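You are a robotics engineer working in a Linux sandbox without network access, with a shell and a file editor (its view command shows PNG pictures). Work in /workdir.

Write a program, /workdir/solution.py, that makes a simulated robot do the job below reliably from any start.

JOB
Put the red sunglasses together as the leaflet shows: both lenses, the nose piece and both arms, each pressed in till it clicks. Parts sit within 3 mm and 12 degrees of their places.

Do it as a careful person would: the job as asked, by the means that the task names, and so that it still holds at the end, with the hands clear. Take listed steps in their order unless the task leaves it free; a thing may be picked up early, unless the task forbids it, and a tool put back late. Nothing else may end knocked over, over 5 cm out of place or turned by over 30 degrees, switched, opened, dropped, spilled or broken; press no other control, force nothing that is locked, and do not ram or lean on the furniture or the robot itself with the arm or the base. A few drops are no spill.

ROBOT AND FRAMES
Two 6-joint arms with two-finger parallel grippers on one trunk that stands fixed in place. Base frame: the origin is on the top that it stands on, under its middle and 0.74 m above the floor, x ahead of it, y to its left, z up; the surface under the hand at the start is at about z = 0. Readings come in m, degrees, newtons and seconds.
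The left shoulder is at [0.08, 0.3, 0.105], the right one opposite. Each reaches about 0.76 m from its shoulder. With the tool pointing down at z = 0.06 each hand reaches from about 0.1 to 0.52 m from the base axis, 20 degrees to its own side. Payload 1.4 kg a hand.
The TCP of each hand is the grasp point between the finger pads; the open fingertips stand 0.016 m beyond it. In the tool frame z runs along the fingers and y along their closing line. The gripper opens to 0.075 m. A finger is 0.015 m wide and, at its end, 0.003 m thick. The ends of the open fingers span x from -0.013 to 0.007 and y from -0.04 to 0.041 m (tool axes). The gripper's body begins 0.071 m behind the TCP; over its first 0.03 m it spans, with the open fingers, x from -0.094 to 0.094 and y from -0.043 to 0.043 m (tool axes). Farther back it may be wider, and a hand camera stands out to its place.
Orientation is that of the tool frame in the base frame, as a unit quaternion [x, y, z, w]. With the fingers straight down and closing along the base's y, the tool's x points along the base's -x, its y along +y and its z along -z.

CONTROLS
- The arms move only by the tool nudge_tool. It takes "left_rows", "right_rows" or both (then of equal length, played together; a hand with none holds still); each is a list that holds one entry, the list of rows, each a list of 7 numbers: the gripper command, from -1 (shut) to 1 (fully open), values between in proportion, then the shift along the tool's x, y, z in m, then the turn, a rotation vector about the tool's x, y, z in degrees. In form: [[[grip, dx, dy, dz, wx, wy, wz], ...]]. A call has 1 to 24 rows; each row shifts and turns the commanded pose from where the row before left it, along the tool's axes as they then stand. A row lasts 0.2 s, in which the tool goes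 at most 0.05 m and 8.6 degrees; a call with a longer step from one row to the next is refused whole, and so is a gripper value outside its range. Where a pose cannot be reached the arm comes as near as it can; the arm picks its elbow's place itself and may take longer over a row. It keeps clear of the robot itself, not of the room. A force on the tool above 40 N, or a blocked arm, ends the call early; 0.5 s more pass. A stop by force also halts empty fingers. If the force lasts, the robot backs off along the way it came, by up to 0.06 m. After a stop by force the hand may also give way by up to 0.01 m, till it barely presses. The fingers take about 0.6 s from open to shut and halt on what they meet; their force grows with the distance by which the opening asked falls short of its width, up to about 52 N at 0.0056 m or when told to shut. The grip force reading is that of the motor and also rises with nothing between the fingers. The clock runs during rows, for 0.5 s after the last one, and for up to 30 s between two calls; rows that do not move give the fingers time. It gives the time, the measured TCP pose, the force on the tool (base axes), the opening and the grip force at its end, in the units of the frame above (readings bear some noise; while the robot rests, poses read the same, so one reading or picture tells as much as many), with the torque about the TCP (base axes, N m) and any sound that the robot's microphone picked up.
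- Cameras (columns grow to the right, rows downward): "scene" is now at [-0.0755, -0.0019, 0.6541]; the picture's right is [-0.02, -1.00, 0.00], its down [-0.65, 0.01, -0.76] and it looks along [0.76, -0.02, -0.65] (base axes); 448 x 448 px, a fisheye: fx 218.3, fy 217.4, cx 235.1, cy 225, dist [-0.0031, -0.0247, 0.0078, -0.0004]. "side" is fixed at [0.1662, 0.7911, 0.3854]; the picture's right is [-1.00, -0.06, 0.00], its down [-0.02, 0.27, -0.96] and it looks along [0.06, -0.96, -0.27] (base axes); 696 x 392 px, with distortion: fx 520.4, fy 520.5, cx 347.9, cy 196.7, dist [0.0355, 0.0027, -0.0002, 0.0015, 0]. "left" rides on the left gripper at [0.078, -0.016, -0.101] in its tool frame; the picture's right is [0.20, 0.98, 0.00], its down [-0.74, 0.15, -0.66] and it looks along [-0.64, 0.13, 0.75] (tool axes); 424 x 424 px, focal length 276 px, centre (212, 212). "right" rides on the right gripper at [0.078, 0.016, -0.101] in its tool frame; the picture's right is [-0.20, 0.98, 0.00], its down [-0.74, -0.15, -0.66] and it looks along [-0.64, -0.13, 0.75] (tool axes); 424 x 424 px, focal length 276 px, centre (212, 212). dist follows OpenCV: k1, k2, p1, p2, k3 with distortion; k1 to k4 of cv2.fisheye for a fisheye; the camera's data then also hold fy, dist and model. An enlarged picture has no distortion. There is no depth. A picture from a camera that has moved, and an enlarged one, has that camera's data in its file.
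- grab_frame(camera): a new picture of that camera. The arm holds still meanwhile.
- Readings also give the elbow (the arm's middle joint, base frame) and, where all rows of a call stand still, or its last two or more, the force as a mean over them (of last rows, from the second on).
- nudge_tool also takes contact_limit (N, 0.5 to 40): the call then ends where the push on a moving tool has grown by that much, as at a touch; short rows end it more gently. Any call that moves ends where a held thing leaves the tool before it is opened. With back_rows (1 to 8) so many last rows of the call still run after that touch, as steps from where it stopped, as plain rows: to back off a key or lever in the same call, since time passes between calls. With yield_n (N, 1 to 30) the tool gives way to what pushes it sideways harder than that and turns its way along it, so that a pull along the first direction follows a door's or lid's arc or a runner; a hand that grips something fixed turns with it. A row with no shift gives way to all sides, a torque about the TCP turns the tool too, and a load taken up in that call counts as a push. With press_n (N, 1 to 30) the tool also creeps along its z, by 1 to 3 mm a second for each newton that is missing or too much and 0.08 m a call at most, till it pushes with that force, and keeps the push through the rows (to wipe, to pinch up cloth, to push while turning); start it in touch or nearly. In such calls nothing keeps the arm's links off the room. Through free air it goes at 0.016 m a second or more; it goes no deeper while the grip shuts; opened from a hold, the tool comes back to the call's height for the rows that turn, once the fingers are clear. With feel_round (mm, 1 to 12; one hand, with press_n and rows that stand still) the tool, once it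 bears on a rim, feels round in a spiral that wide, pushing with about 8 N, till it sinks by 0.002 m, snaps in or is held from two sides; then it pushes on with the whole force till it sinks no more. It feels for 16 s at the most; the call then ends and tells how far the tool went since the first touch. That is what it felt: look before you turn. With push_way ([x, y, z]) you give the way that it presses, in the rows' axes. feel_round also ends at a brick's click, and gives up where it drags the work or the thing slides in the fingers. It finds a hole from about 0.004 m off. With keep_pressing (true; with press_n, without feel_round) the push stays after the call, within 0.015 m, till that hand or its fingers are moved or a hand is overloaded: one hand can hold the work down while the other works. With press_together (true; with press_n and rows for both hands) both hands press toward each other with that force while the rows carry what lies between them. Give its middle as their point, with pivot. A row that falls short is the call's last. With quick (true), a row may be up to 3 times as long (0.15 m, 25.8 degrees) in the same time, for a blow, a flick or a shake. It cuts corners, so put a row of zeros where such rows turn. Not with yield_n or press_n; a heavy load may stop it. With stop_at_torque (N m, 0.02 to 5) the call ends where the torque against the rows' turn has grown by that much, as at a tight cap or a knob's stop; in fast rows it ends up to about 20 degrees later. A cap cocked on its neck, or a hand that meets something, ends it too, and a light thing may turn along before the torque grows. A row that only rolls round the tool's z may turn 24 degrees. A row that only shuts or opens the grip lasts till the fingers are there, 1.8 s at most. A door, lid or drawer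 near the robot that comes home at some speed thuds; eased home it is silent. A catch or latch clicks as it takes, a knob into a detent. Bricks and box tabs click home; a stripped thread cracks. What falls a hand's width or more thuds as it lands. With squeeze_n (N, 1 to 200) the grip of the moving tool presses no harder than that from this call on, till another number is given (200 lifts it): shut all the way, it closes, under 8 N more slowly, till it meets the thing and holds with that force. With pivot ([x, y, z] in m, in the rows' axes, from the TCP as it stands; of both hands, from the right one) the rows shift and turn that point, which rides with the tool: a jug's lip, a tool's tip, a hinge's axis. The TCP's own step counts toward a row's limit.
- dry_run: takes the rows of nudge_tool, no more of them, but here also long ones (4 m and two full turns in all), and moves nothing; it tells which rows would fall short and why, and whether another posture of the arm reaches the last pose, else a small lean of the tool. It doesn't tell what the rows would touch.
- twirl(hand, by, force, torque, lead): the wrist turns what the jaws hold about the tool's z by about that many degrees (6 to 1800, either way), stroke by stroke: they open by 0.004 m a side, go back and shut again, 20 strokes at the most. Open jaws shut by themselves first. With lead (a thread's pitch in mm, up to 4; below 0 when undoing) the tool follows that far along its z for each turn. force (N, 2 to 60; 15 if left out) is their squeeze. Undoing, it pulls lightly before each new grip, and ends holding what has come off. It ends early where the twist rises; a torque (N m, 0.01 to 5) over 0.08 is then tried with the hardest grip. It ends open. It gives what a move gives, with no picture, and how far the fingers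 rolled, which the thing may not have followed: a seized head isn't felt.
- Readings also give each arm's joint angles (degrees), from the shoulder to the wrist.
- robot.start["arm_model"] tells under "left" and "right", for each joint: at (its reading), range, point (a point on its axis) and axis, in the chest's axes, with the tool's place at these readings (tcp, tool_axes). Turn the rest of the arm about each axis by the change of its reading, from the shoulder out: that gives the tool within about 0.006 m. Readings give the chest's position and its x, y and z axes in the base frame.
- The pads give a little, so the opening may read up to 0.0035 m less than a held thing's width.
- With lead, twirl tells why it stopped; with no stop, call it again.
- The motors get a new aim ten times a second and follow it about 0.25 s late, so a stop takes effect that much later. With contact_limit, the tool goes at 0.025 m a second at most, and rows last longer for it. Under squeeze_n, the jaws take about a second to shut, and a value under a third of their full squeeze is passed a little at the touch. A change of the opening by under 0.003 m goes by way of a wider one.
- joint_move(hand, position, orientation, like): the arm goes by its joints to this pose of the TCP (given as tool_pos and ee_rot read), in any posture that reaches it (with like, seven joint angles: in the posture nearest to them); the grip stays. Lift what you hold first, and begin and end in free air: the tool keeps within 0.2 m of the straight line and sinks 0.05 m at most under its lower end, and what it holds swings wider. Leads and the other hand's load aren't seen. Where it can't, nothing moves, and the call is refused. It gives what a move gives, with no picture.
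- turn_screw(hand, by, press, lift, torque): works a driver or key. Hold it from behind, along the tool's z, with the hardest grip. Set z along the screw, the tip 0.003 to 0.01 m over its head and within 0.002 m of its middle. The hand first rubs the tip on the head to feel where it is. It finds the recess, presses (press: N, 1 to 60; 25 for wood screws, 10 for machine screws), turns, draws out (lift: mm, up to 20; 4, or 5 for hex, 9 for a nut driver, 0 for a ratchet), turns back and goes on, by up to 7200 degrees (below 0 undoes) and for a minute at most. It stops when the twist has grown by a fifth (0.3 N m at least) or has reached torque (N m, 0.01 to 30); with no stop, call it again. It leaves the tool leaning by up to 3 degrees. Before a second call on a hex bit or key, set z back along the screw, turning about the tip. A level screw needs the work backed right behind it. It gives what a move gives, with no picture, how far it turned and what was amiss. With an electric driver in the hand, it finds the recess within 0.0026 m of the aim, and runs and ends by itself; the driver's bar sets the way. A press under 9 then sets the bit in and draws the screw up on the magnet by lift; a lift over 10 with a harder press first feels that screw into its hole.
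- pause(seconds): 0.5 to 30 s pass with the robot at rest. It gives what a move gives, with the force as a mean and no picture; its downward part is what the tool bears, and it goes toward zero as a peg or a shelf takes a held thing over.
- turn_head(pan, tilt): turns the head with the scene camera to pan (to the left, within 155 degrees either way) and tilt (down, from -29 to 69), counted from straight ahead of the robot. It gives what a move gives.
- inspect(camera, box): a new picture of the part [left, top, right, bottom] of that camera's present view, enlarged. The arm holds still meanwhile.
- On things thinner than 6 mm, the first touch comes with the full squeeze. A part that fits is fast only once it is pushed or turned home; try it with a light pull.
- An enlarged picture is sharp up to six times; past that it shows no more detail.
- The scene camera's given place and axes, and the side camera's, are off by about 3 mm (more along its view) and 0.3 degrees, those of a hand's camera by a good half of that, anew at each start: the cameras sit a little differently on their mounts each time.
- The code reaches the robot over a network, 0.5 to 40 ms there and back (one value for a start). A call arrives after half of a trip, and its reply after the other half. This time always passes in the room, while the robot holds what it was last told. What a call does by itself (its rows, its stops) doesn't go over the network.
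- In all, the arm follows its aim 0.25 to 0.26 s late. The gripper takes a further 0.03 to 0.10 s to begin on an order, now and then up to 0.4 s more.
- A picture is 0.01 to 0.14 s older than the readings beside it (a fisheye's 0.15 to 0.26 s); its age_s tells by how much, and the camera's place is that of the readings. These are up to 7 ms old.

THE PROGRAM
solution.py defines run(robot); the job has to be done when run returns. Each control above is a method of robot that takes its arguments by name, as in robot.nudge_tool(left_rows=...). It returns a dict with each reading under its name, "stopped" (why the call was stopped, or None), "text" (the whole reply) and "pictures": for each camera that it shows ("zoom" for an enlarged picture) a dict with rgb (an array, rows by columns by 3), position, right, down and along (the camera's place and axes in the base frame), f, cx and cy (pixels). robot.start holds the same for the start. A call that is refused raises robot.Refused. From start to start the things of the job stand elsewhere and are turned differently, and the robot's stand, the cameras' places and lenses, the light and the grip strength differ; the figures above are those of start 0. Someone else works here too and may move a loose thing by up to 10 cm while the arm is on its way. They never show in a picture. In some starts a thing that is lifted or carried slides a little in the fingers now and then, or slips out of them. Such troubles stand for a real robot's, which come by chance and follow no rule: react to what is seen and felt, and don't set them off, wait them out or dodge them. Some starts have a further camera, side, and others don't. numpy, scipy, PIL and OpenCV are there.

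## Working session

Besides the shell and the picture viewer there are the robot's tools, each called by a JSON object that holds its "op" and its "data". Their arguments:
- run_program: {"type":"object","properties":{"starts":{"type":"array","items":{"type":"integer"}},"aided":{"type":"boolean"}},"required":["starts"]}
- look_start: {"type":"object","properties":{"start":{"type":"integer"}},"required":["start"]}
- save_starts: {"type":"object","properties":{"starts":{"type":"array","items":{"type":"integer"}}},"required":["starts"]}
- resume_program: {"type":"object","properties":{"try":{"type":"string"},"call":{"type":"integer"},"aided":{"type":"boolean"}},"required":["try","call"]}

Start 0 reads:
t: 0.0
left_tool_pos: [0.3989, 0.2972, 0.1315]
left_ee_rot: [-0.003, 1.0, -0.003, 0.002]
left_ft_force: [-0.1, 0.3, 0.4]
left_moment: [0.02, -0.02, 0.01]
left_width: 0.0752
left_gripper_force: 0.1
left_joint angles: [0.3, 24.9, 0.0, 72.6, 82.3, 89.7, 0.6]
left_elbow: [0.1918, 0.2989, 0.3403]
right_tool_pos: [0.3981, -0.2975, 0.1312]
right_ee_rot: [0.002, 1.0, 0.002, 0.0]
right_ft_force: [-0.5, -0.4, -0.2]
right_moment: [0.03, -0.02, -0.02]
right_width: 0.075
right_gripper_force: 0.0
right_joint angles: [0.2, 24.9, 0.0, 72.7, 82.4, 89.8, 0.4]
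right_elbow: [0.1893, -0.2964, 0.3462]
chest position: [0.0, 0.0001, 0.105]
chest axes: [[1.0, 0.0, 0.0], [0.0, 1.0, 0.0], [0.0, 0.0, 1.0]]
head pan, tilt: [-1.3, 40.8]
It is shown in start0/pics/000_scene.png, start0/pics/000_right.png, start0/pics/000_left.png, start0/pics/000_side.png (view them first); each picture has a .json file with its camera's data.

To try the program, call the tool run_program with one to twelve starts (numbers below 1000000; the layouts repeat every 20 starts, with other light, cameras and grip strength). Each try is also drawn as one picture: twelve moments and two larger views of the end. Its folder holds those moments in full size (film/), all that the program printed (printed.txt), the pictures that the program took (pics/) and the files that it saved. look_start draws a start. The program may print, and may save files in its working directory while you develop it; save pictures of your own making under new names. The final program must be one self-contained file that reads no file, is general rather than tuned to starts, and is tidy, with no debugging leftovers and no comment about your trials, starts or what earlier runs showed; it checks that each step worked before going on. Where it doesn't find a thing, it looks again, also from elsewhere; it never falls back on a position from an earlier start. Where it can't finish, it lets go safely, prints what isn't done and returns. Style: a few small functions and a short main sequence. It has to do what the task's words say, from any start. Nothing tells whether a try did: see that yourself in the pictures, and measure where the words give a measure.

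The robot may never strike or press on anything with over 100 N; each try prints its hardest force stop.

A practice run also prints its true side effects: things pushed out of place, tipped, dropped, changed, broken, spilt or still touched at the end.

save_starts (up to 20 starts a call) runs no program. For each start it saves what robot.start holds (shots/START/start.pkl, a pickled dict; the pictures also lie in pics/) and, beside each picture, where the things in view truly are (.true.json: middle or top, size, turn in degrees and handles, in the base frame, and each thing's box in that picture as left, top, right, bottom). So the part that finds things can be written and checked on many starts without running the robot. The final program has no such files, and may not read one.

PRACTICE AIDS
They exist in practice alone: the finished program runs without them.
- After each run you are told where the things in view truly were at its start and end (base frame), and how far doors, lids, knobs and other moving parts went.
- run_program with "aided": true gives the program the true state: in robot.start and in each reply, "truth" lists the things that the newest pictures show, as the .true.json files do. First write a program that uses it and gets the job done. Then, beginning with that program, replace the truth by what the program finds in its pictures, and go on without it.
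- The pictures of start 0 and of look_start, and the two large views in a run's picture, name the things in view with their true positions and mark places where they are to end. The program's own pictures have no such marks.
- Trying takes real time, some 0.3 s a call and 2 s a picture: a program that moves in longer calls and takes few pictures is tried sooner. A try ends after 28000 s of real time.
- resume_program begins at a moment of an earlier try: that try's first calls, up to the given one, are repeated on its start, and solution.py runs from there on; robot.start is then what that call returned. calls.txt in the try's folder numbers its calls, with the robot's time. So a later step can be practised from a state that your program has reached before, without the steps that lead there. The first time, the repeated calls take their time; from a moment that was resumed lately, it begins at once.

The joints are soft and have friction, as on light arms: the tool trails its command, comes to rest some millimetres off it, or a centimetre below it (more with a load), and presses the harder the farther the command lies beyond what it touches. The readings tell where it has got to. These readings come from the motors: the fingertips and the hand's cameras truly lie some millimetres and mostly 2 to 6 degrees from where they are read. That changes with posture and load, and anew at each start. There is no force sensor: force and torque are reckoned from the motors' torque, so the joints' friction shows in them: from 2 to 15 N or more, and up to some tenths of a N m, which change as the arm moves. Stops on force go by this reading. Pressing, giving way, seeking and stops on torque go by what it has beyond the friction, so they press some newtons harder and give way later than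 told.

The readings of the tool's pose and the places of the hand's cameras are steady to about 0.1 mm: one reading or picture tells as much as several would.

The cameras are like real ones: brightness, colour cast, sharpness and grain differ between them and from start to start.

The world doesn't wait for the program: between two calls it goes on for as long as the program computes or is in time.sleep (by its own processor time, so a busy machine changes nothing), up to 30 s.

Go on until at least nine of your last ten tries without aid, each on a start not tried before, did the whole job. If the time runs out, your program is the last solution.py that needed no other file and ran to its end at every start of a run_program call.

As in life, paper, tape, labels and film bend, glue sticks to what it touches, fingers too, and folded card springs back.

```bash
cd /workdir; ls -laR . | head -50; for f in start0/pics/*.json; do echo $f; cat $f; echo; done; nproc; free -g; python3 -V; pip list 2>/dev/null
```

```text
.:
total 16
drwxr-xr-x  4 agent agent 4096 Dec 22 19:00 .
drwxr-xr-x 22 root  root  4096 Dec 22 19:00 ..
drwxr-xr-x  2 agent agent 4096 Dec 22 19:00 pics
drwxr-xr-x  3 agent agent 4096 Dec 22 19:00 start0

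./pics:
total 8
drwxr-xr-x 2 agent agent 4096 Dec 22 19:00 .
drwxr-xr-x 4 agent agent 4096 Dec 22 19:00 ..

./start0:
total 12
drwxr-xr-x 3 agent agent 4096 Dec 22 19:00 .
drwxr-xr-x 4 agent agent 4096 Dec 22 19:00 ..
drwxr-xr-x 2 agent agent 4096 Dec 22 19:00 pics

./start0/pics:
total 992
drwxr-xr-x 2 agent agent   4096 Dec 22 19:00 .
drwxr-xr-x 3 agent agent   4096 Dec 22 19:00 ..
-rw-r--r-- 1 agent agent    198 Jan  1  1970 000_left.json
-rw-r--r-- 1 agent agent 196702 Jan  1  1970 000_left.png
-rw-r--r-- 1 agent agent    198 Jan  1  1970 000_right.json
-rw-r--r-- 1 agent agent 196804 Jan  1  1970 000_right.png
-rw-r--r-- 1 agent agent    277 Jan  1  1970 000_scene.json
-rw-r--r-- 1 agent agent 246045 Jan  1  1970 000_scene.png
-rw-r--r-- 1 agent agent    274 Jan  1  1970 000_side.json
-rw-r--r-- 1 agent agent 338502 Jan  1  1970 000_side.png
start0/pics/000_left.json
{"position": [0.3207, 0.2809, 0.2327], "right": [-0.2094, 0.9778, -0.0057], "down": [0.7345, 0.1612, 0.6591], "along": [0.6454, 0.1338, -0.752], "f": 275.7, "cx": 212.0, "cy": 212.0, "age_s": 0.024}
start0/pics/000_right.json
{"position": [0.3204, -0.282, 0.2325], "right": [0.2048, 0.9788, 0.0043], "down": [0.738, -0.1572, 0.6564], "along": [0.6431, -0.1312, -0.7544], "f": 275.7, "cx": 212.0, "cy": 212.0, "age_s": 0.044}
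start0/pics/000_scene.json
{"position": [-0.0755, -0.0019, 0.6541], "right": [-0.023, -0.9997, 0.0], "down": [-0.6535, 0.015, -0.7568], "along": [0.7566, -0.0174, -0.6537], "f": 218.3, "cx": 235.1, "cy": 225.0, "fy": 217.4, "dist": [-0.0031, -0.0247, 0.0078, -0.0004], "model": "fisheye", "age_s": 0.232}
start0/pics/000_side.json
{"position": [0.1662, 0.7911, 0.3854], "right": [-0.9982, -0.06, 0.0], "down": [-0.0165, 0.274, -0.9616], "along": [0.0577, -0.9599, -0.2745], "f": 520.4, "cx": 347.9, "cy": 196.7, "fy": 520.5, "dist": [0.0355, 0.0027, -0.0002, 0.0015, 0], "model": "radial", "age_s": 0.049}
2
               total        used        free      shared  buff/cache   available
Mem:               3           0           3           0           0           3
Swap:              0           0           0
Python 3.13.15
```

View /workdir/start0/pics/000_scene.png

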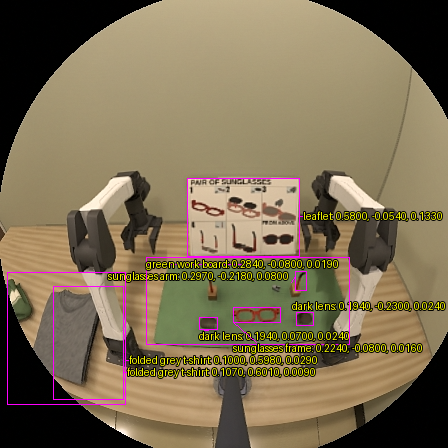

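View /workdir/start0/pics/000_right.png

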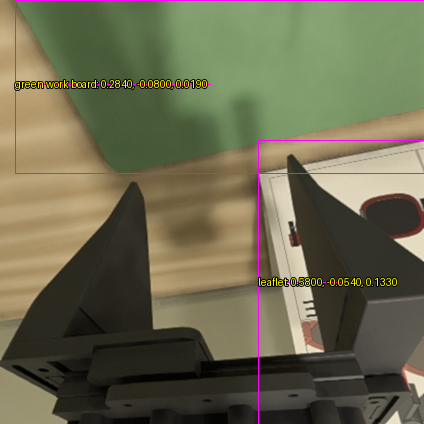

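View /workdir/start0/pics/000_left.png

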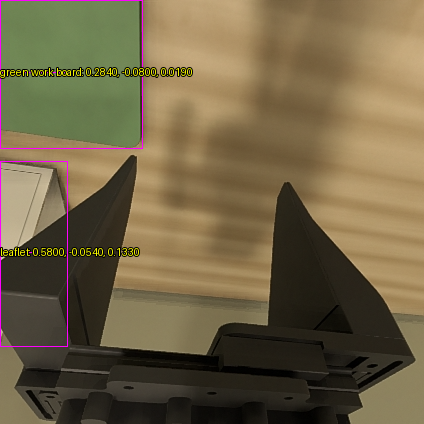

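View /workdir/start0/pics/000_side.png

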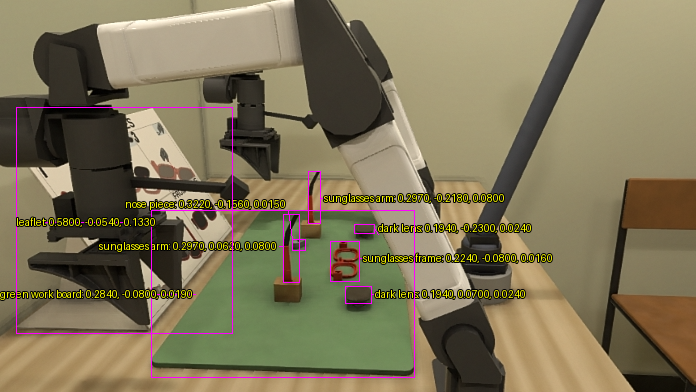

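{"op": "save_starts", "data": {"starts": [0,1,2,3,4,5,6,7,8,9,10,11,12,13,14,15,16,17,18,19]}}

```text
shots/0: start.pkl, pics/000_scene.true.json, pics/000_right.true.json, pics/000_left.true.json, pics/000_side.true.json
shots/1: start.pkl, pics/000_scene.true.json, pics/000_right.true.json, pics/000_left.true.json, pics/000_side.true.json
shots/2: start.pkl, pics/000_scene.true.json, pics/000_right.true.json, pics/000_left.true.json, pics/000_side.true.json
shots/3: start.pkl, pics/000_scene.true.json, pics/000_right.true.json, pics/000_left.true.json, pics/000_side.true.json
shots/4: start.pkl, pics/000_scene.true.json, pics/000_right.true.json, pics/000_left.true.json, pics/000_side.true.json
shots/5: start.pkl, pics/000_scene.true.json, pics/000_right.true.json, pics/000_left.true.json, pics/000_side.true.json
shots/6: start.pkl, pics/000_scene.true.json, pics/000_right.true.json, pics/000_left.true.json, pics/000_side.true.json
shots/7: start.pkl, pics/000_scene.true.json, pics/000_right.true.json, pics/000_left.true.json, pics/000_side.true.json
shots/8: start.pkl, pics/000_scene.true.json, pics/000_right.true.json, pics/000_left.true.json, pics/000_side.true.json
shots/9: start.pkl, pics/000_scene.true.json, pics/000_right.true.json, pics/000_left.true.json, pics/000_side.true.json
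shots/10: start.pkl, pics/000_scene.true.json, pics/000_right.true.json, pics/000_left.true.json, pics/000_side.true.json
shots/11: start.pkl, pics/000_scene.true.json, pics/000_right.true.json, pics/000_left.true.json, pics/000_side.true.json
shots/12: start.pkl, pics/000_scene.true.json, pics/000_right.true.json, pics/000_left.true.json, pics/000_side.true.json
shots/13: start.pkl, pics/000_scene.true.json, pics/000_right.true.json, pics/000_left.true.json, pics/000_side.true.json
shots/14: start.pkl, pics/000_scene.true.json, pics/000_right.true.json, pics/000_left.true.json, pics/000_side.true.json
shots/15: start.pkl, pics/000_scene.true.json, pics/000_right.true.json, pics/000_left.true.json, pics/000_side.true.json
shots/16: start.pkl, pics/000_scene.true.json, pics/000_right.true.json, pics/000_left.true.json, pics/000_side.true.json
shots/17: start.pkl, pics/000_scene.true.json, pics/000_right.true.json, pics/000_left.true.json, pics/000_side.true.json
shots/18: start.pkl, pics/000_scene.true.json, pics/000_right.true.json, pics/000_left.true.json, pics/000_side.true.json
shots/19: start.pkl, pics/000_scene.true.json, pics/000_right.true.json, pics/000_left.true.json, pics/000_side.true.json
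```

```bash
cd /workdir; cat > solution.py <<'EOF'
import numpy as np, pickle
from PIL import Image
def run(robot):
    s = robot.start
    print({k:v for k,v in s.items() if k not in ('pictures',)})
    for name,box in [('leaf',[180,170,305,265]),('leaf1',[185,180,260,225]),('leaf2',[230,180,305,225]),('leaf3',[185,215,260,260]),('leaf4',[230,215,305,260]),('frame',[220,285,295,340]),('l',[180,265,255,340]),('r',[260,262,335,337])]:
        r = robot.inspect(camera='scene', box=box)
        print(name, r['text'])
        print({k:(v if k!='rgb' else v.shape) for k,v in r['pictures']['zoom'].items()})
    for name,box in [('s1',[260,200,390,320]),('s2',[280,160,390,260])]:
        r = robot.inspect(camera='side', box=box)
        print(name, r['text'])
EOF
```

```text
(no output)
```

{"op": "run_program", "data": {"starts": [0], "aided": true}}

```text
start 0: the program ran to its end; ended at 0 s after 10 calls; force stops 0; side effects: none; picture: runs/002_start0/film.png
truly, at the start (base frame, m): dark lens middle [0.194, 0.07, 0.024], turned -90.0 degrees; sunglasses arm middle [0.297, 0.062, 0.08], turned -90.0 degrees; dark lens middle [0.194, -0.23, 0.024], turned -90.0 degrees; sunglasses arm middle [0.297, -0.218, 0.08], turned -90.0 degrees; nose piece middle [0.322, -0.156, 0.015], turned -29.0 degrees; green work board middle [0.284, -0.08, 0.019], turned -90.0 degrees; sunglasses frame middle [0.224, -0.08, 0.016], turned -90.0 degrees; leaflet middle [0.58, -0.054, 0.133], turned -90.0 degrees; folded grey t-shirt middle [0.1, 0.598, 0.029], turned -89.0 degrees; folded grey t-shirt middle [0.107, 0.601, 0.009], turned -91.0 degrees
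truly, at the end (base frame, m): dark lens middle [0.194, 0.07, 0.024], turned -90.0 degrees; sunglasses arm middle [0.297, 0.062, 0.08], turned -90.0 degrees; dark lens middle [0.194, -0.23, 0.024], turned -90.0 degrees; sunglasses arm middle [0.297, -0.218, 0.08], turned -90.0 degrees; nose piece middle [0.322, -0.156, 0.015], turned -29.0 degrees; green work board middle [0.284, -0.08, 0.019], turned -90.0 degrees; sunglasses frame middle [0.224, -0.08, 0.016], turned -90.0 degrees; leaflet middle [0.58, -0.054, 0.133], turned -90.0 degrees; folded grey t-shirt middle [0.1, 0.598, 0.029], turned -89.0 degrees; folded grey t-shirt middle [0.107, 0.601, 0.009], turned -91.0 degrees
019,  0.6541]), 'right': array([-0.023 , -0.9997,  0.    ]), 'down': array([-0.6535,  0.015 , -0.7568]), 'along': array([ 0.7566, -0.0174, -0.6537]), 'f': 742.8, 'cx': 195.8, 'cy': 251.6, 'age_s': 0.228, 'rgb': (448, 448, 3)}
leaf1 5.81 times; it has an f, cx and cy of its own
{'position': array([-0.0755, -0.0019,  0.6541]), 'right': array([-0.023 , -0.9997,  0.    ]), 'down': array([-0.6535,  0.015 , -0.7568]), 'along': array([ 0.7566, -0.0174, -0.6537]), 'f': 1267.8, 'cx': 300.3, 'cy': 359.4, 'age_s': 0.238, 'rgb': (448, 448, 3)}
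leaf2 5.69 times; it has an f, cx and cy of its own
{'position': array([-0.0755, -0.0019,  0.6541]), 'right': array([-0.023 , -0.9997,  0.    ]), 'down': array([-0.6535,  0.015 , -0.7568]), 'along': array([ 0.7566, -0.0174, -0.6537]), 'f': 1242.1, 'cx': 29.3, 'cy': 359.3, 'age_s': 0.248, 'rgb': (448, 448, 3)}
leaf3 5.84 times; it has an f, cx and cy of its own
{'position': array([-0.0755, -0.0019,  0.6541]), 'right': array([-0.023 , -0.9997,  0.    ]), 'down': array([-0.6535,  0.015 , -0.7568]), 'along': array([ 0.7566, -0.0174, -0.6537]), 'f': 1274.4, 'cx': 300.3, 'cy': 148.5, 'age_s': 0.225, 'rgb': (448, 448, 3)}
leaf4 5.72 times; it has an f, cx and cy of its own
{'position': array([-0.0755, -0.0019,  0.6541]), 'right': array([-0.023 , -0.9997,  0.    ]), 'down': array([-0.6535,  0.015 , -0.7568]), 'along': array([ 0.7566, -0.0174, -0.6537]), 'f': 1248.5, 'cx': 29.5, 'cy': 148.5, 'age_s': 0.235, 'rgb': (448, 448, 3)}
frame 5.26 times; it has an f, cx and cy of its own
{'position': array([-0.0755, -0.0019,  0.6541]), 'right': array([-0.023 , -0.9997,  0.    ]), 'down': array([-0.6535,  0.015 , -0.7568]), 'along': array([ 0.7566, -0.0174, -0.6537]), 'f': 1147.2, 'cx': 87.9, 'cy': -286.0, 'age_s': 0.235, 'rgb': (448, 448, 3)}
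l 4.94 times; it has an f, cx and cy of its own
{'position': array([-0.0755, -0.0019,  0.6541]), 'right': array([-0.023 , -0.9997,  0.    ]), 'down': array([-0.6535,  0.015 , -0.7568]), 'along': array([ 0.7566, -0.0174, -0.6537]), 'f': 1078.3, 'cx': 324.0, 'cy': -201.2, 'age_s': 0.245, 'rgb': (448, 448, 3)}
r 4.57 times; it has an f, cx and cy of its own
{'position': array([-0.0755, -0.0019,  0.6541]), 'right': array([-0.023 , -0.9997,  0.    ]), 'down': array([-0.6535,  0.015 , -0.7568]), 'along': array([ 0.7566, -0.0174, -0.6537]), 'f': 997.8, 'cx': -109.3, 'cy': -172.2, 'age_s': 0.245, 'rgb': (448, 448, 3)}
s1 3.25 times; it has an f, cx and cy of its own
s2 3.90 times; it has an f, cx and cy of its own
```

```bash
cd /workdir; ls -R runs | head -60; cat runs/002_start0/printed.txt | cut -c1-6000 | head -5; cat shots/0/pics/000_scene.true.json; cat runs/002_start0/calls.txt
```

```text
runs:
002_start0

runs/002_start0:
calls.txt
film
film.png
pics
printed.txt
solution.py

runs/002_start0/film:
00_0s.png
01_0s.png
02_0s.png
03_0s.png
04_0s.png
05_0s.png
06_0s.png
07_0s.png
08_0s.png
09_0s.png
10_0s.png
11_0s.png

runs/002_start0/pics:
000_left.json
000_left.png
000_right.json
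000_right.png
000_scene.json
000_scene.png
000_side.json
000_side.png
001_zoom.json
001_zoom.png
002_zoom.json
002_zoom.png
003_zoom.json
003_zoom.png
004_zoom.json
004_zoom.png
005_zoom.json
005_zoom.png
006_zoom.json
006_zoom.png
007_zoom.json
007_zoom.png
008_zoom.json
008_zoom.png
009_zoom.json
009_zoom.png
010_zoom.json
010_zoom.png
{'stopped': None, 'text': 't: 0.0\nleft_tool_pos: [0.3989, 0.2972, 0.1315]\nleft_ee_rot: [-0.003, 1.0, -0.003, 0.002]\nleft_ft_force: [-0.1, 0.3, 0.4]\nleft_moment: [0.02, -0.02, 0.01]\nleft_width: 0.0752\nleft_gripper_force: 0.1\nleft_joint angles: [0.3, 24.9, 0.0, 72.6, 82.3, 89.7, 0.6]\nleft_elbow: [0.1918, 0.2989, 0.3403]\nright_tool_pos: [0.3981, -0.2975, 0.1312]\nright_ee_rot: [0.002, 1.0, 0.002, 0.0]\nright_ft_force: [-0.5, -0.4, -0.2]\nright_moment: [0.03, -0.02, -0.02]\nright_width: 0.075\nright_gripper_force: 0.0\nright_joint angles: [0.2, 24.9, 0.0, 72.7, 82.4, 89.8, 0.4]\nright_elbow: [0.1893, -0.2964, 0.3462]\nchest position: [0.0, 0.0001, 0.105]\nchest axes: [[1.0, 0.0, 0.0], [0.0, 1.0, 0.0], [0.0, 0.0, 1.0]]\nhead pan, tilt: [-1.3, 40.8]', 't': 0.0, 'left_tool_pos': [0.3989, 0.2972, 0.1315], 'left_ee_rot': [-0.003, 1.0, -0.003, 0.002], 'left_ft_force': [-0.1, 0.3, 0.4], 'left_moment': [0.02, -0.02, 0.01], 'left_width': 0.0752, 'left_gripper_force': 0.1, 'left_joint angles': [0.3, 24.9, 0.0, 72.6, 82.3, 89.7, 0.6], 'left_elbow': [0.1918, 0.2989, 0.3403], 'right_tool_pos': [0.3981, -0.2975, 0.1312], 'right_ee_rot': [0.002, 1.0, 0.002, 0.0], 'right_ft_force': [-0.5, -0.4, -0.2], 'right_moment': [0.03, -0.02, -0.02], 'right_width': 0.075, 'right_gripper_force': 0.0, 'right_joint angles': [0.2, 24.9, 0.0, 72.7, 82.4, 89.8, 0.4], 'right_elbow': [0.1893, -0.2964, 0.3462], 'chest position': [0.0, 0.0001, 0.105], 'chest axes': [[1.0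, 0.0, 0.0], [0.0, 1.0, 0.0], [0.0, 0.0, 1.0]], 'head pan, tilt': [-1.3, 40.8], 'truth': [{'name': 'dark lens', 'centre': [0.194, 0.07, 0.024], 'size': [0.051, 0.039, 0.004], 'yaw': -90.0, 'tilt': 0, 'foot_top_z': [0.022, 0.026]}, {'name': 'sunglasses arm', 'centre': [0.297, 0.062, 0.08], 'size': [0.006, 0.028, 0.136], 'yaw': -90.0, 'tilt': 1, 'foot_top_z': [0.012, 0.148]}, {'name': 'dark lens', 'centre': [0.194, -0.23, 0.024], 'size': [0.051, 0.039, 0.004], 'yaw': -90.0, 'tilt': 0, 'foot_top_z': [0.022, 0.026]}, {'name': 'sunglasses arm', 'centre': [0.297, -0.218, 0.08], 'size': [0.006, 0.028, 0.136], 'yaw': -90.0, 'tilt': 1, 'foot_top_z': [0.012, 0.148]}, {'name': 'nose piece', 'centre': [0.322, -0.156, 0.015], 'size': [0.018, 0.028, 0.014], 'yaw': -29.0, 'tilt': 0, 'foot_top_z': [0.008, 0.022]}, {'name': 'green work board', 'centre': [0.284, -0.08, 0.019], 'size': [0.64, 0.33, 0.038], 'yaw': -90.0, 'tilt': 0, 'foot_top_z': [0.0, 0.038]}, {'name': 'sunglasses frame', 'centre': [0.224, -0.08, 0.016], 'size': [0.147, 0.048, 0.015], 'yaw': -90.0, 'tilt': 0, 'foot_top_z': [0.008, 0.023]}, {'name': 'leaflet', 'centre': [0.58, -0.054, 0.133], 'size': [0.42, 0.193, 0.265], 'yaw': -90.0, 'tilt': 0, 'foot_top_z': [0.0, 0.265]}, {'name': 'folded grey t-shirt', 'centre': [0.1, 0.598, 0.029], 'size': [0.286, 0.372, 0.02], 'yaw': -89.0, 'tilt': 0, 'foot_top_z': [0.016, 0.041]}, {'name': 'folded grey t-shirt', 'centre': [0.107, 0.601, 0.009], 'size': [0.286, 0.372, 0.02], 'yaw': -91.0, 'tilt': 0, 'foot_top_z': [-0.004, 0.022]}], 'arm_model': {'left': {'at': [0.27, 24.91, 0.0, 72.56, 82.25, 89.71, 0.55], 'range': [[-148.0, 173.0], [-88.0, 118.0], [0.0, 0.0], [2.0, 175.0], [-88.0, 88.0], [2.0, 178.0], [-118.0, 118.0]], 'point': [[0.06, 0.3, -0.0409], [0.08, 0.2999, 0.0], [0.08, 0.2999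, 0.0], [0.1912, 0.2994, 0.2395], [0.4419, 0.2982, 0.2671], [0.4818, 0.298, 0.1933], [0.4424, 0.298, 0.1578]], 'axis': [[0.0, 0.0, -1.0], [0.0047, 1.0, 0.0], [0.0, 0.0, 0.0], [0.0047, 1.0, 0.0], [0.0047, 1.0, 0.0], [1.0, -0.0047, 0.0048], [-0.0048, 0.005, 1.0]], 'slides': [False, False, False, False, False, False, False], 'tcp': [0.3991, 0.2972, 0.0266], 'tool_axes': [[-1.0, -0.005, -0.0047], [-0.0049, 1.0, -0.005], [0.0048, -0.005, -1.0]]}, 'right': {'at': [0.23, 24.88, 0.0, 72.73, 82.35, 89.77, 0.43], 'range': [[-148.0, 173.0], [-88.0, 118.0], [0.0, 0.0], [2.0, 175.0], [-88.0, 88.0], [2.0, 178.0], [-118.0, 118.0]], 'point': [[0.06, -0.3, -0.0409], [0.08, -0.2999, 0.0], [0.08, -0.2999, 0.0], [0.1911, -0.2994, 0.2395], [0.4419, -0.2984, 0.2665], [0.4814, -0.2983, 0.1925], [0.4419, -0.2983, 0.1572]], 'axis': [[0.0, 0.0, 1.0], [-0.0041, 1.0, 0.0], [0.0, 0.0, 0.0], [-0.0041, 1.0, 0.0], [-0.0041, 1.0, 0.0], [-1.0, -0.0041, -0.0005], [0.0005, 0.004, -1.0]], 'slides': [False, False, False, False, False, False, False], 'tcp': [0.398, -0.2976, 0.0262], 'tool_axes': [[-1.0, 0.0035, -0.0005], [0.0035, 1.0, 0.004], [0.0005, 0.004, -1.0]]}}}
leaf 3.40 times; it has an f, cx and cy of its own
{'position': array([-0.0755, -0.0019,  0.6541]), 'right': array([-0.023 , -0.9997,  0.    ]), 'down': array([-0.6535,  0.015 , -0.7568]), 'along': array([ 0.7566, -0.0174, -0.6537]), 'f': 742.8, 'cx': 195.8, 'cy': 251.6, 'age_s': 0.228, 'rgb': (448, 448, 3)}
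leaf1 5.81 times; it has an f, cx and cy of its own
{'position': array([-0.0755, -0.0019,  0.6541]), 'right': array([-0.023 , -0.9997,  0.    ]), 'down': array([-0.6535,  0.015 , -0.7568]), 'along': array([ 0.7566, -0.0174, -0.6537]), 'f': 1267.8, 'cx': 300.3, 'cy': 359.4, 'age_s': 0.238, 'rgb': (448, 448, 3)}
{"time_s": 0.0, "things": [{"name": "dark lens", "centre": [0.194, 0.07, 0.024], "size": [0.051, 0.039, 0.004], "yaw": -90.0, "tilt": 0, "foot_top_z": [0.022, 0.026], "box": [199, 317, 217, 329]}, {"name": "sunglasses arm", "centre": [0.297, 0.062, 0.08], "size": [0.006, 0.028, 0.136], "yaw": -90.0, "tilt": 1, "foot_top_z": [0.012, 0.148]}, {"name": "dark lens", "centre": [0.194, -0.23, 0.024], "size": [0.051, 0.039, 0.004], "yaw": -90.0, "tilt": 0, "foot_top_z": [0.022, 0.026], "box": [296, 312, 313, 325]}, {"name": "sunglasses arm", "centre": [0.297, -0.218, 0.08], "size": [0.006, 0.028, 0.136], "yaw": -90.0, "tilt": 1, "foot_top_z": [0.012, 0.148], "box": [295, 271, 306, 290]}, {"name": "nose piece", "centre": [0.322, -0.156, 0.015], "size": [0.018, 0.028, 0.014], "yaw": -29.0, "tilt": 0, "foot_top_z": [0.008, 0.022]}, {"name": "green work board", "centre": [0.284, -0.08, 0.019], "size": [0.64, 0.33, 0.038], "yaw": -90.0, "tilt": 0, "foot_top_z": [0.0, 0.038], "box": [146, 257, 349, 344]}, {"name": "sunglasses frame", "centre": [0.224, -0.08, 0.016], "size": [0.147, 0.048, 0.015], "yaw": -90.0, "tilt": 0, "foot_top_z": [0.008, 0.023], "box": [233, 307, 280, 322]}, {"name": "leaflet", "centre": [0.58, -0.054, 0.133], "size": [0.42, 0.193, 0.265], "yaw": -90.0, "tilt": 0, "foot_top_z": [0.0, 0.265], "box": [187, 178, 299, 256]}, {"name": "folded grey t-shirt", "centre": [0.1, 0.598, 0.029], "size": [0.286, 0.372, 0.02], "yaw": -89.0, "tilt": 0, "foot_top_z": [0.016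, 0.041], "box": [7, 272, 125, 404]}, {"name": "folded grey t-shirt", "centre": [0.107, 0.601, 0.009], "size": [0.286, 0.372, 0.02], "yaw": -91.0, "tilt": 0, "foot_top_z": [-0.004, 0.022], "box": [53, 286, 123, 399]}]}1 0.0 s inspect
2 0.0 s inspect
3 0.1 s inspect
4 0.1 s inspect
5 0.1 s inspect
6 0.1 s inspect
7 0.1 s inspect
8 0.1 s inspect
9 0.1 s inspect
10 0.1 s inspect
```

```bash
cd /workdir; mkdir -p tools view; cat > tools/mont.py <<'EOF'
import sys
from PIL import Image, ImageDraw
def mont(files, out, cols=2, scale=1.0, label=True):
    ims=[Image.open(f).convert('RGB') for f in files]
    ims=[i.resize((int(i.width*scale),int(i.height*scale)),Image.LANCZOS) for i in ims]
    w=max(i.width for i in ims); h=max(i.height for i in ims)
    rows=(len(ims)+cols-1)//cols
    M=Image.new('RGB',(w*min(cols,len(ims)),h*rows))
    for k,i in enumerate(ims):
        if label:
            ImageDraw.Draw(i).text((3,3),'/'.join(files[k].split('/')[-3:]).replace('/pics',''),fill=(255,255,0))
        M.paste(i,((k%cols)*w,(k//cols)*h))
    M.save(out)
if __name__=='__main__':
    mont(sys.argv[4:],sys.argv[1],int(sys.argv[2]),float(sys.argv[3]))
EOF
P=runs/002_start0/pics; python3 tools/mont.py view/a.png 2 1.5 $P/00[2-5]_zoom.png;  python3 tools/mont.py view/b.png 3 1.2 $P/001_zoom.png $P/00[6-9]_zoom.png $P/010_zoom.png
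```

```text
(no output)
```

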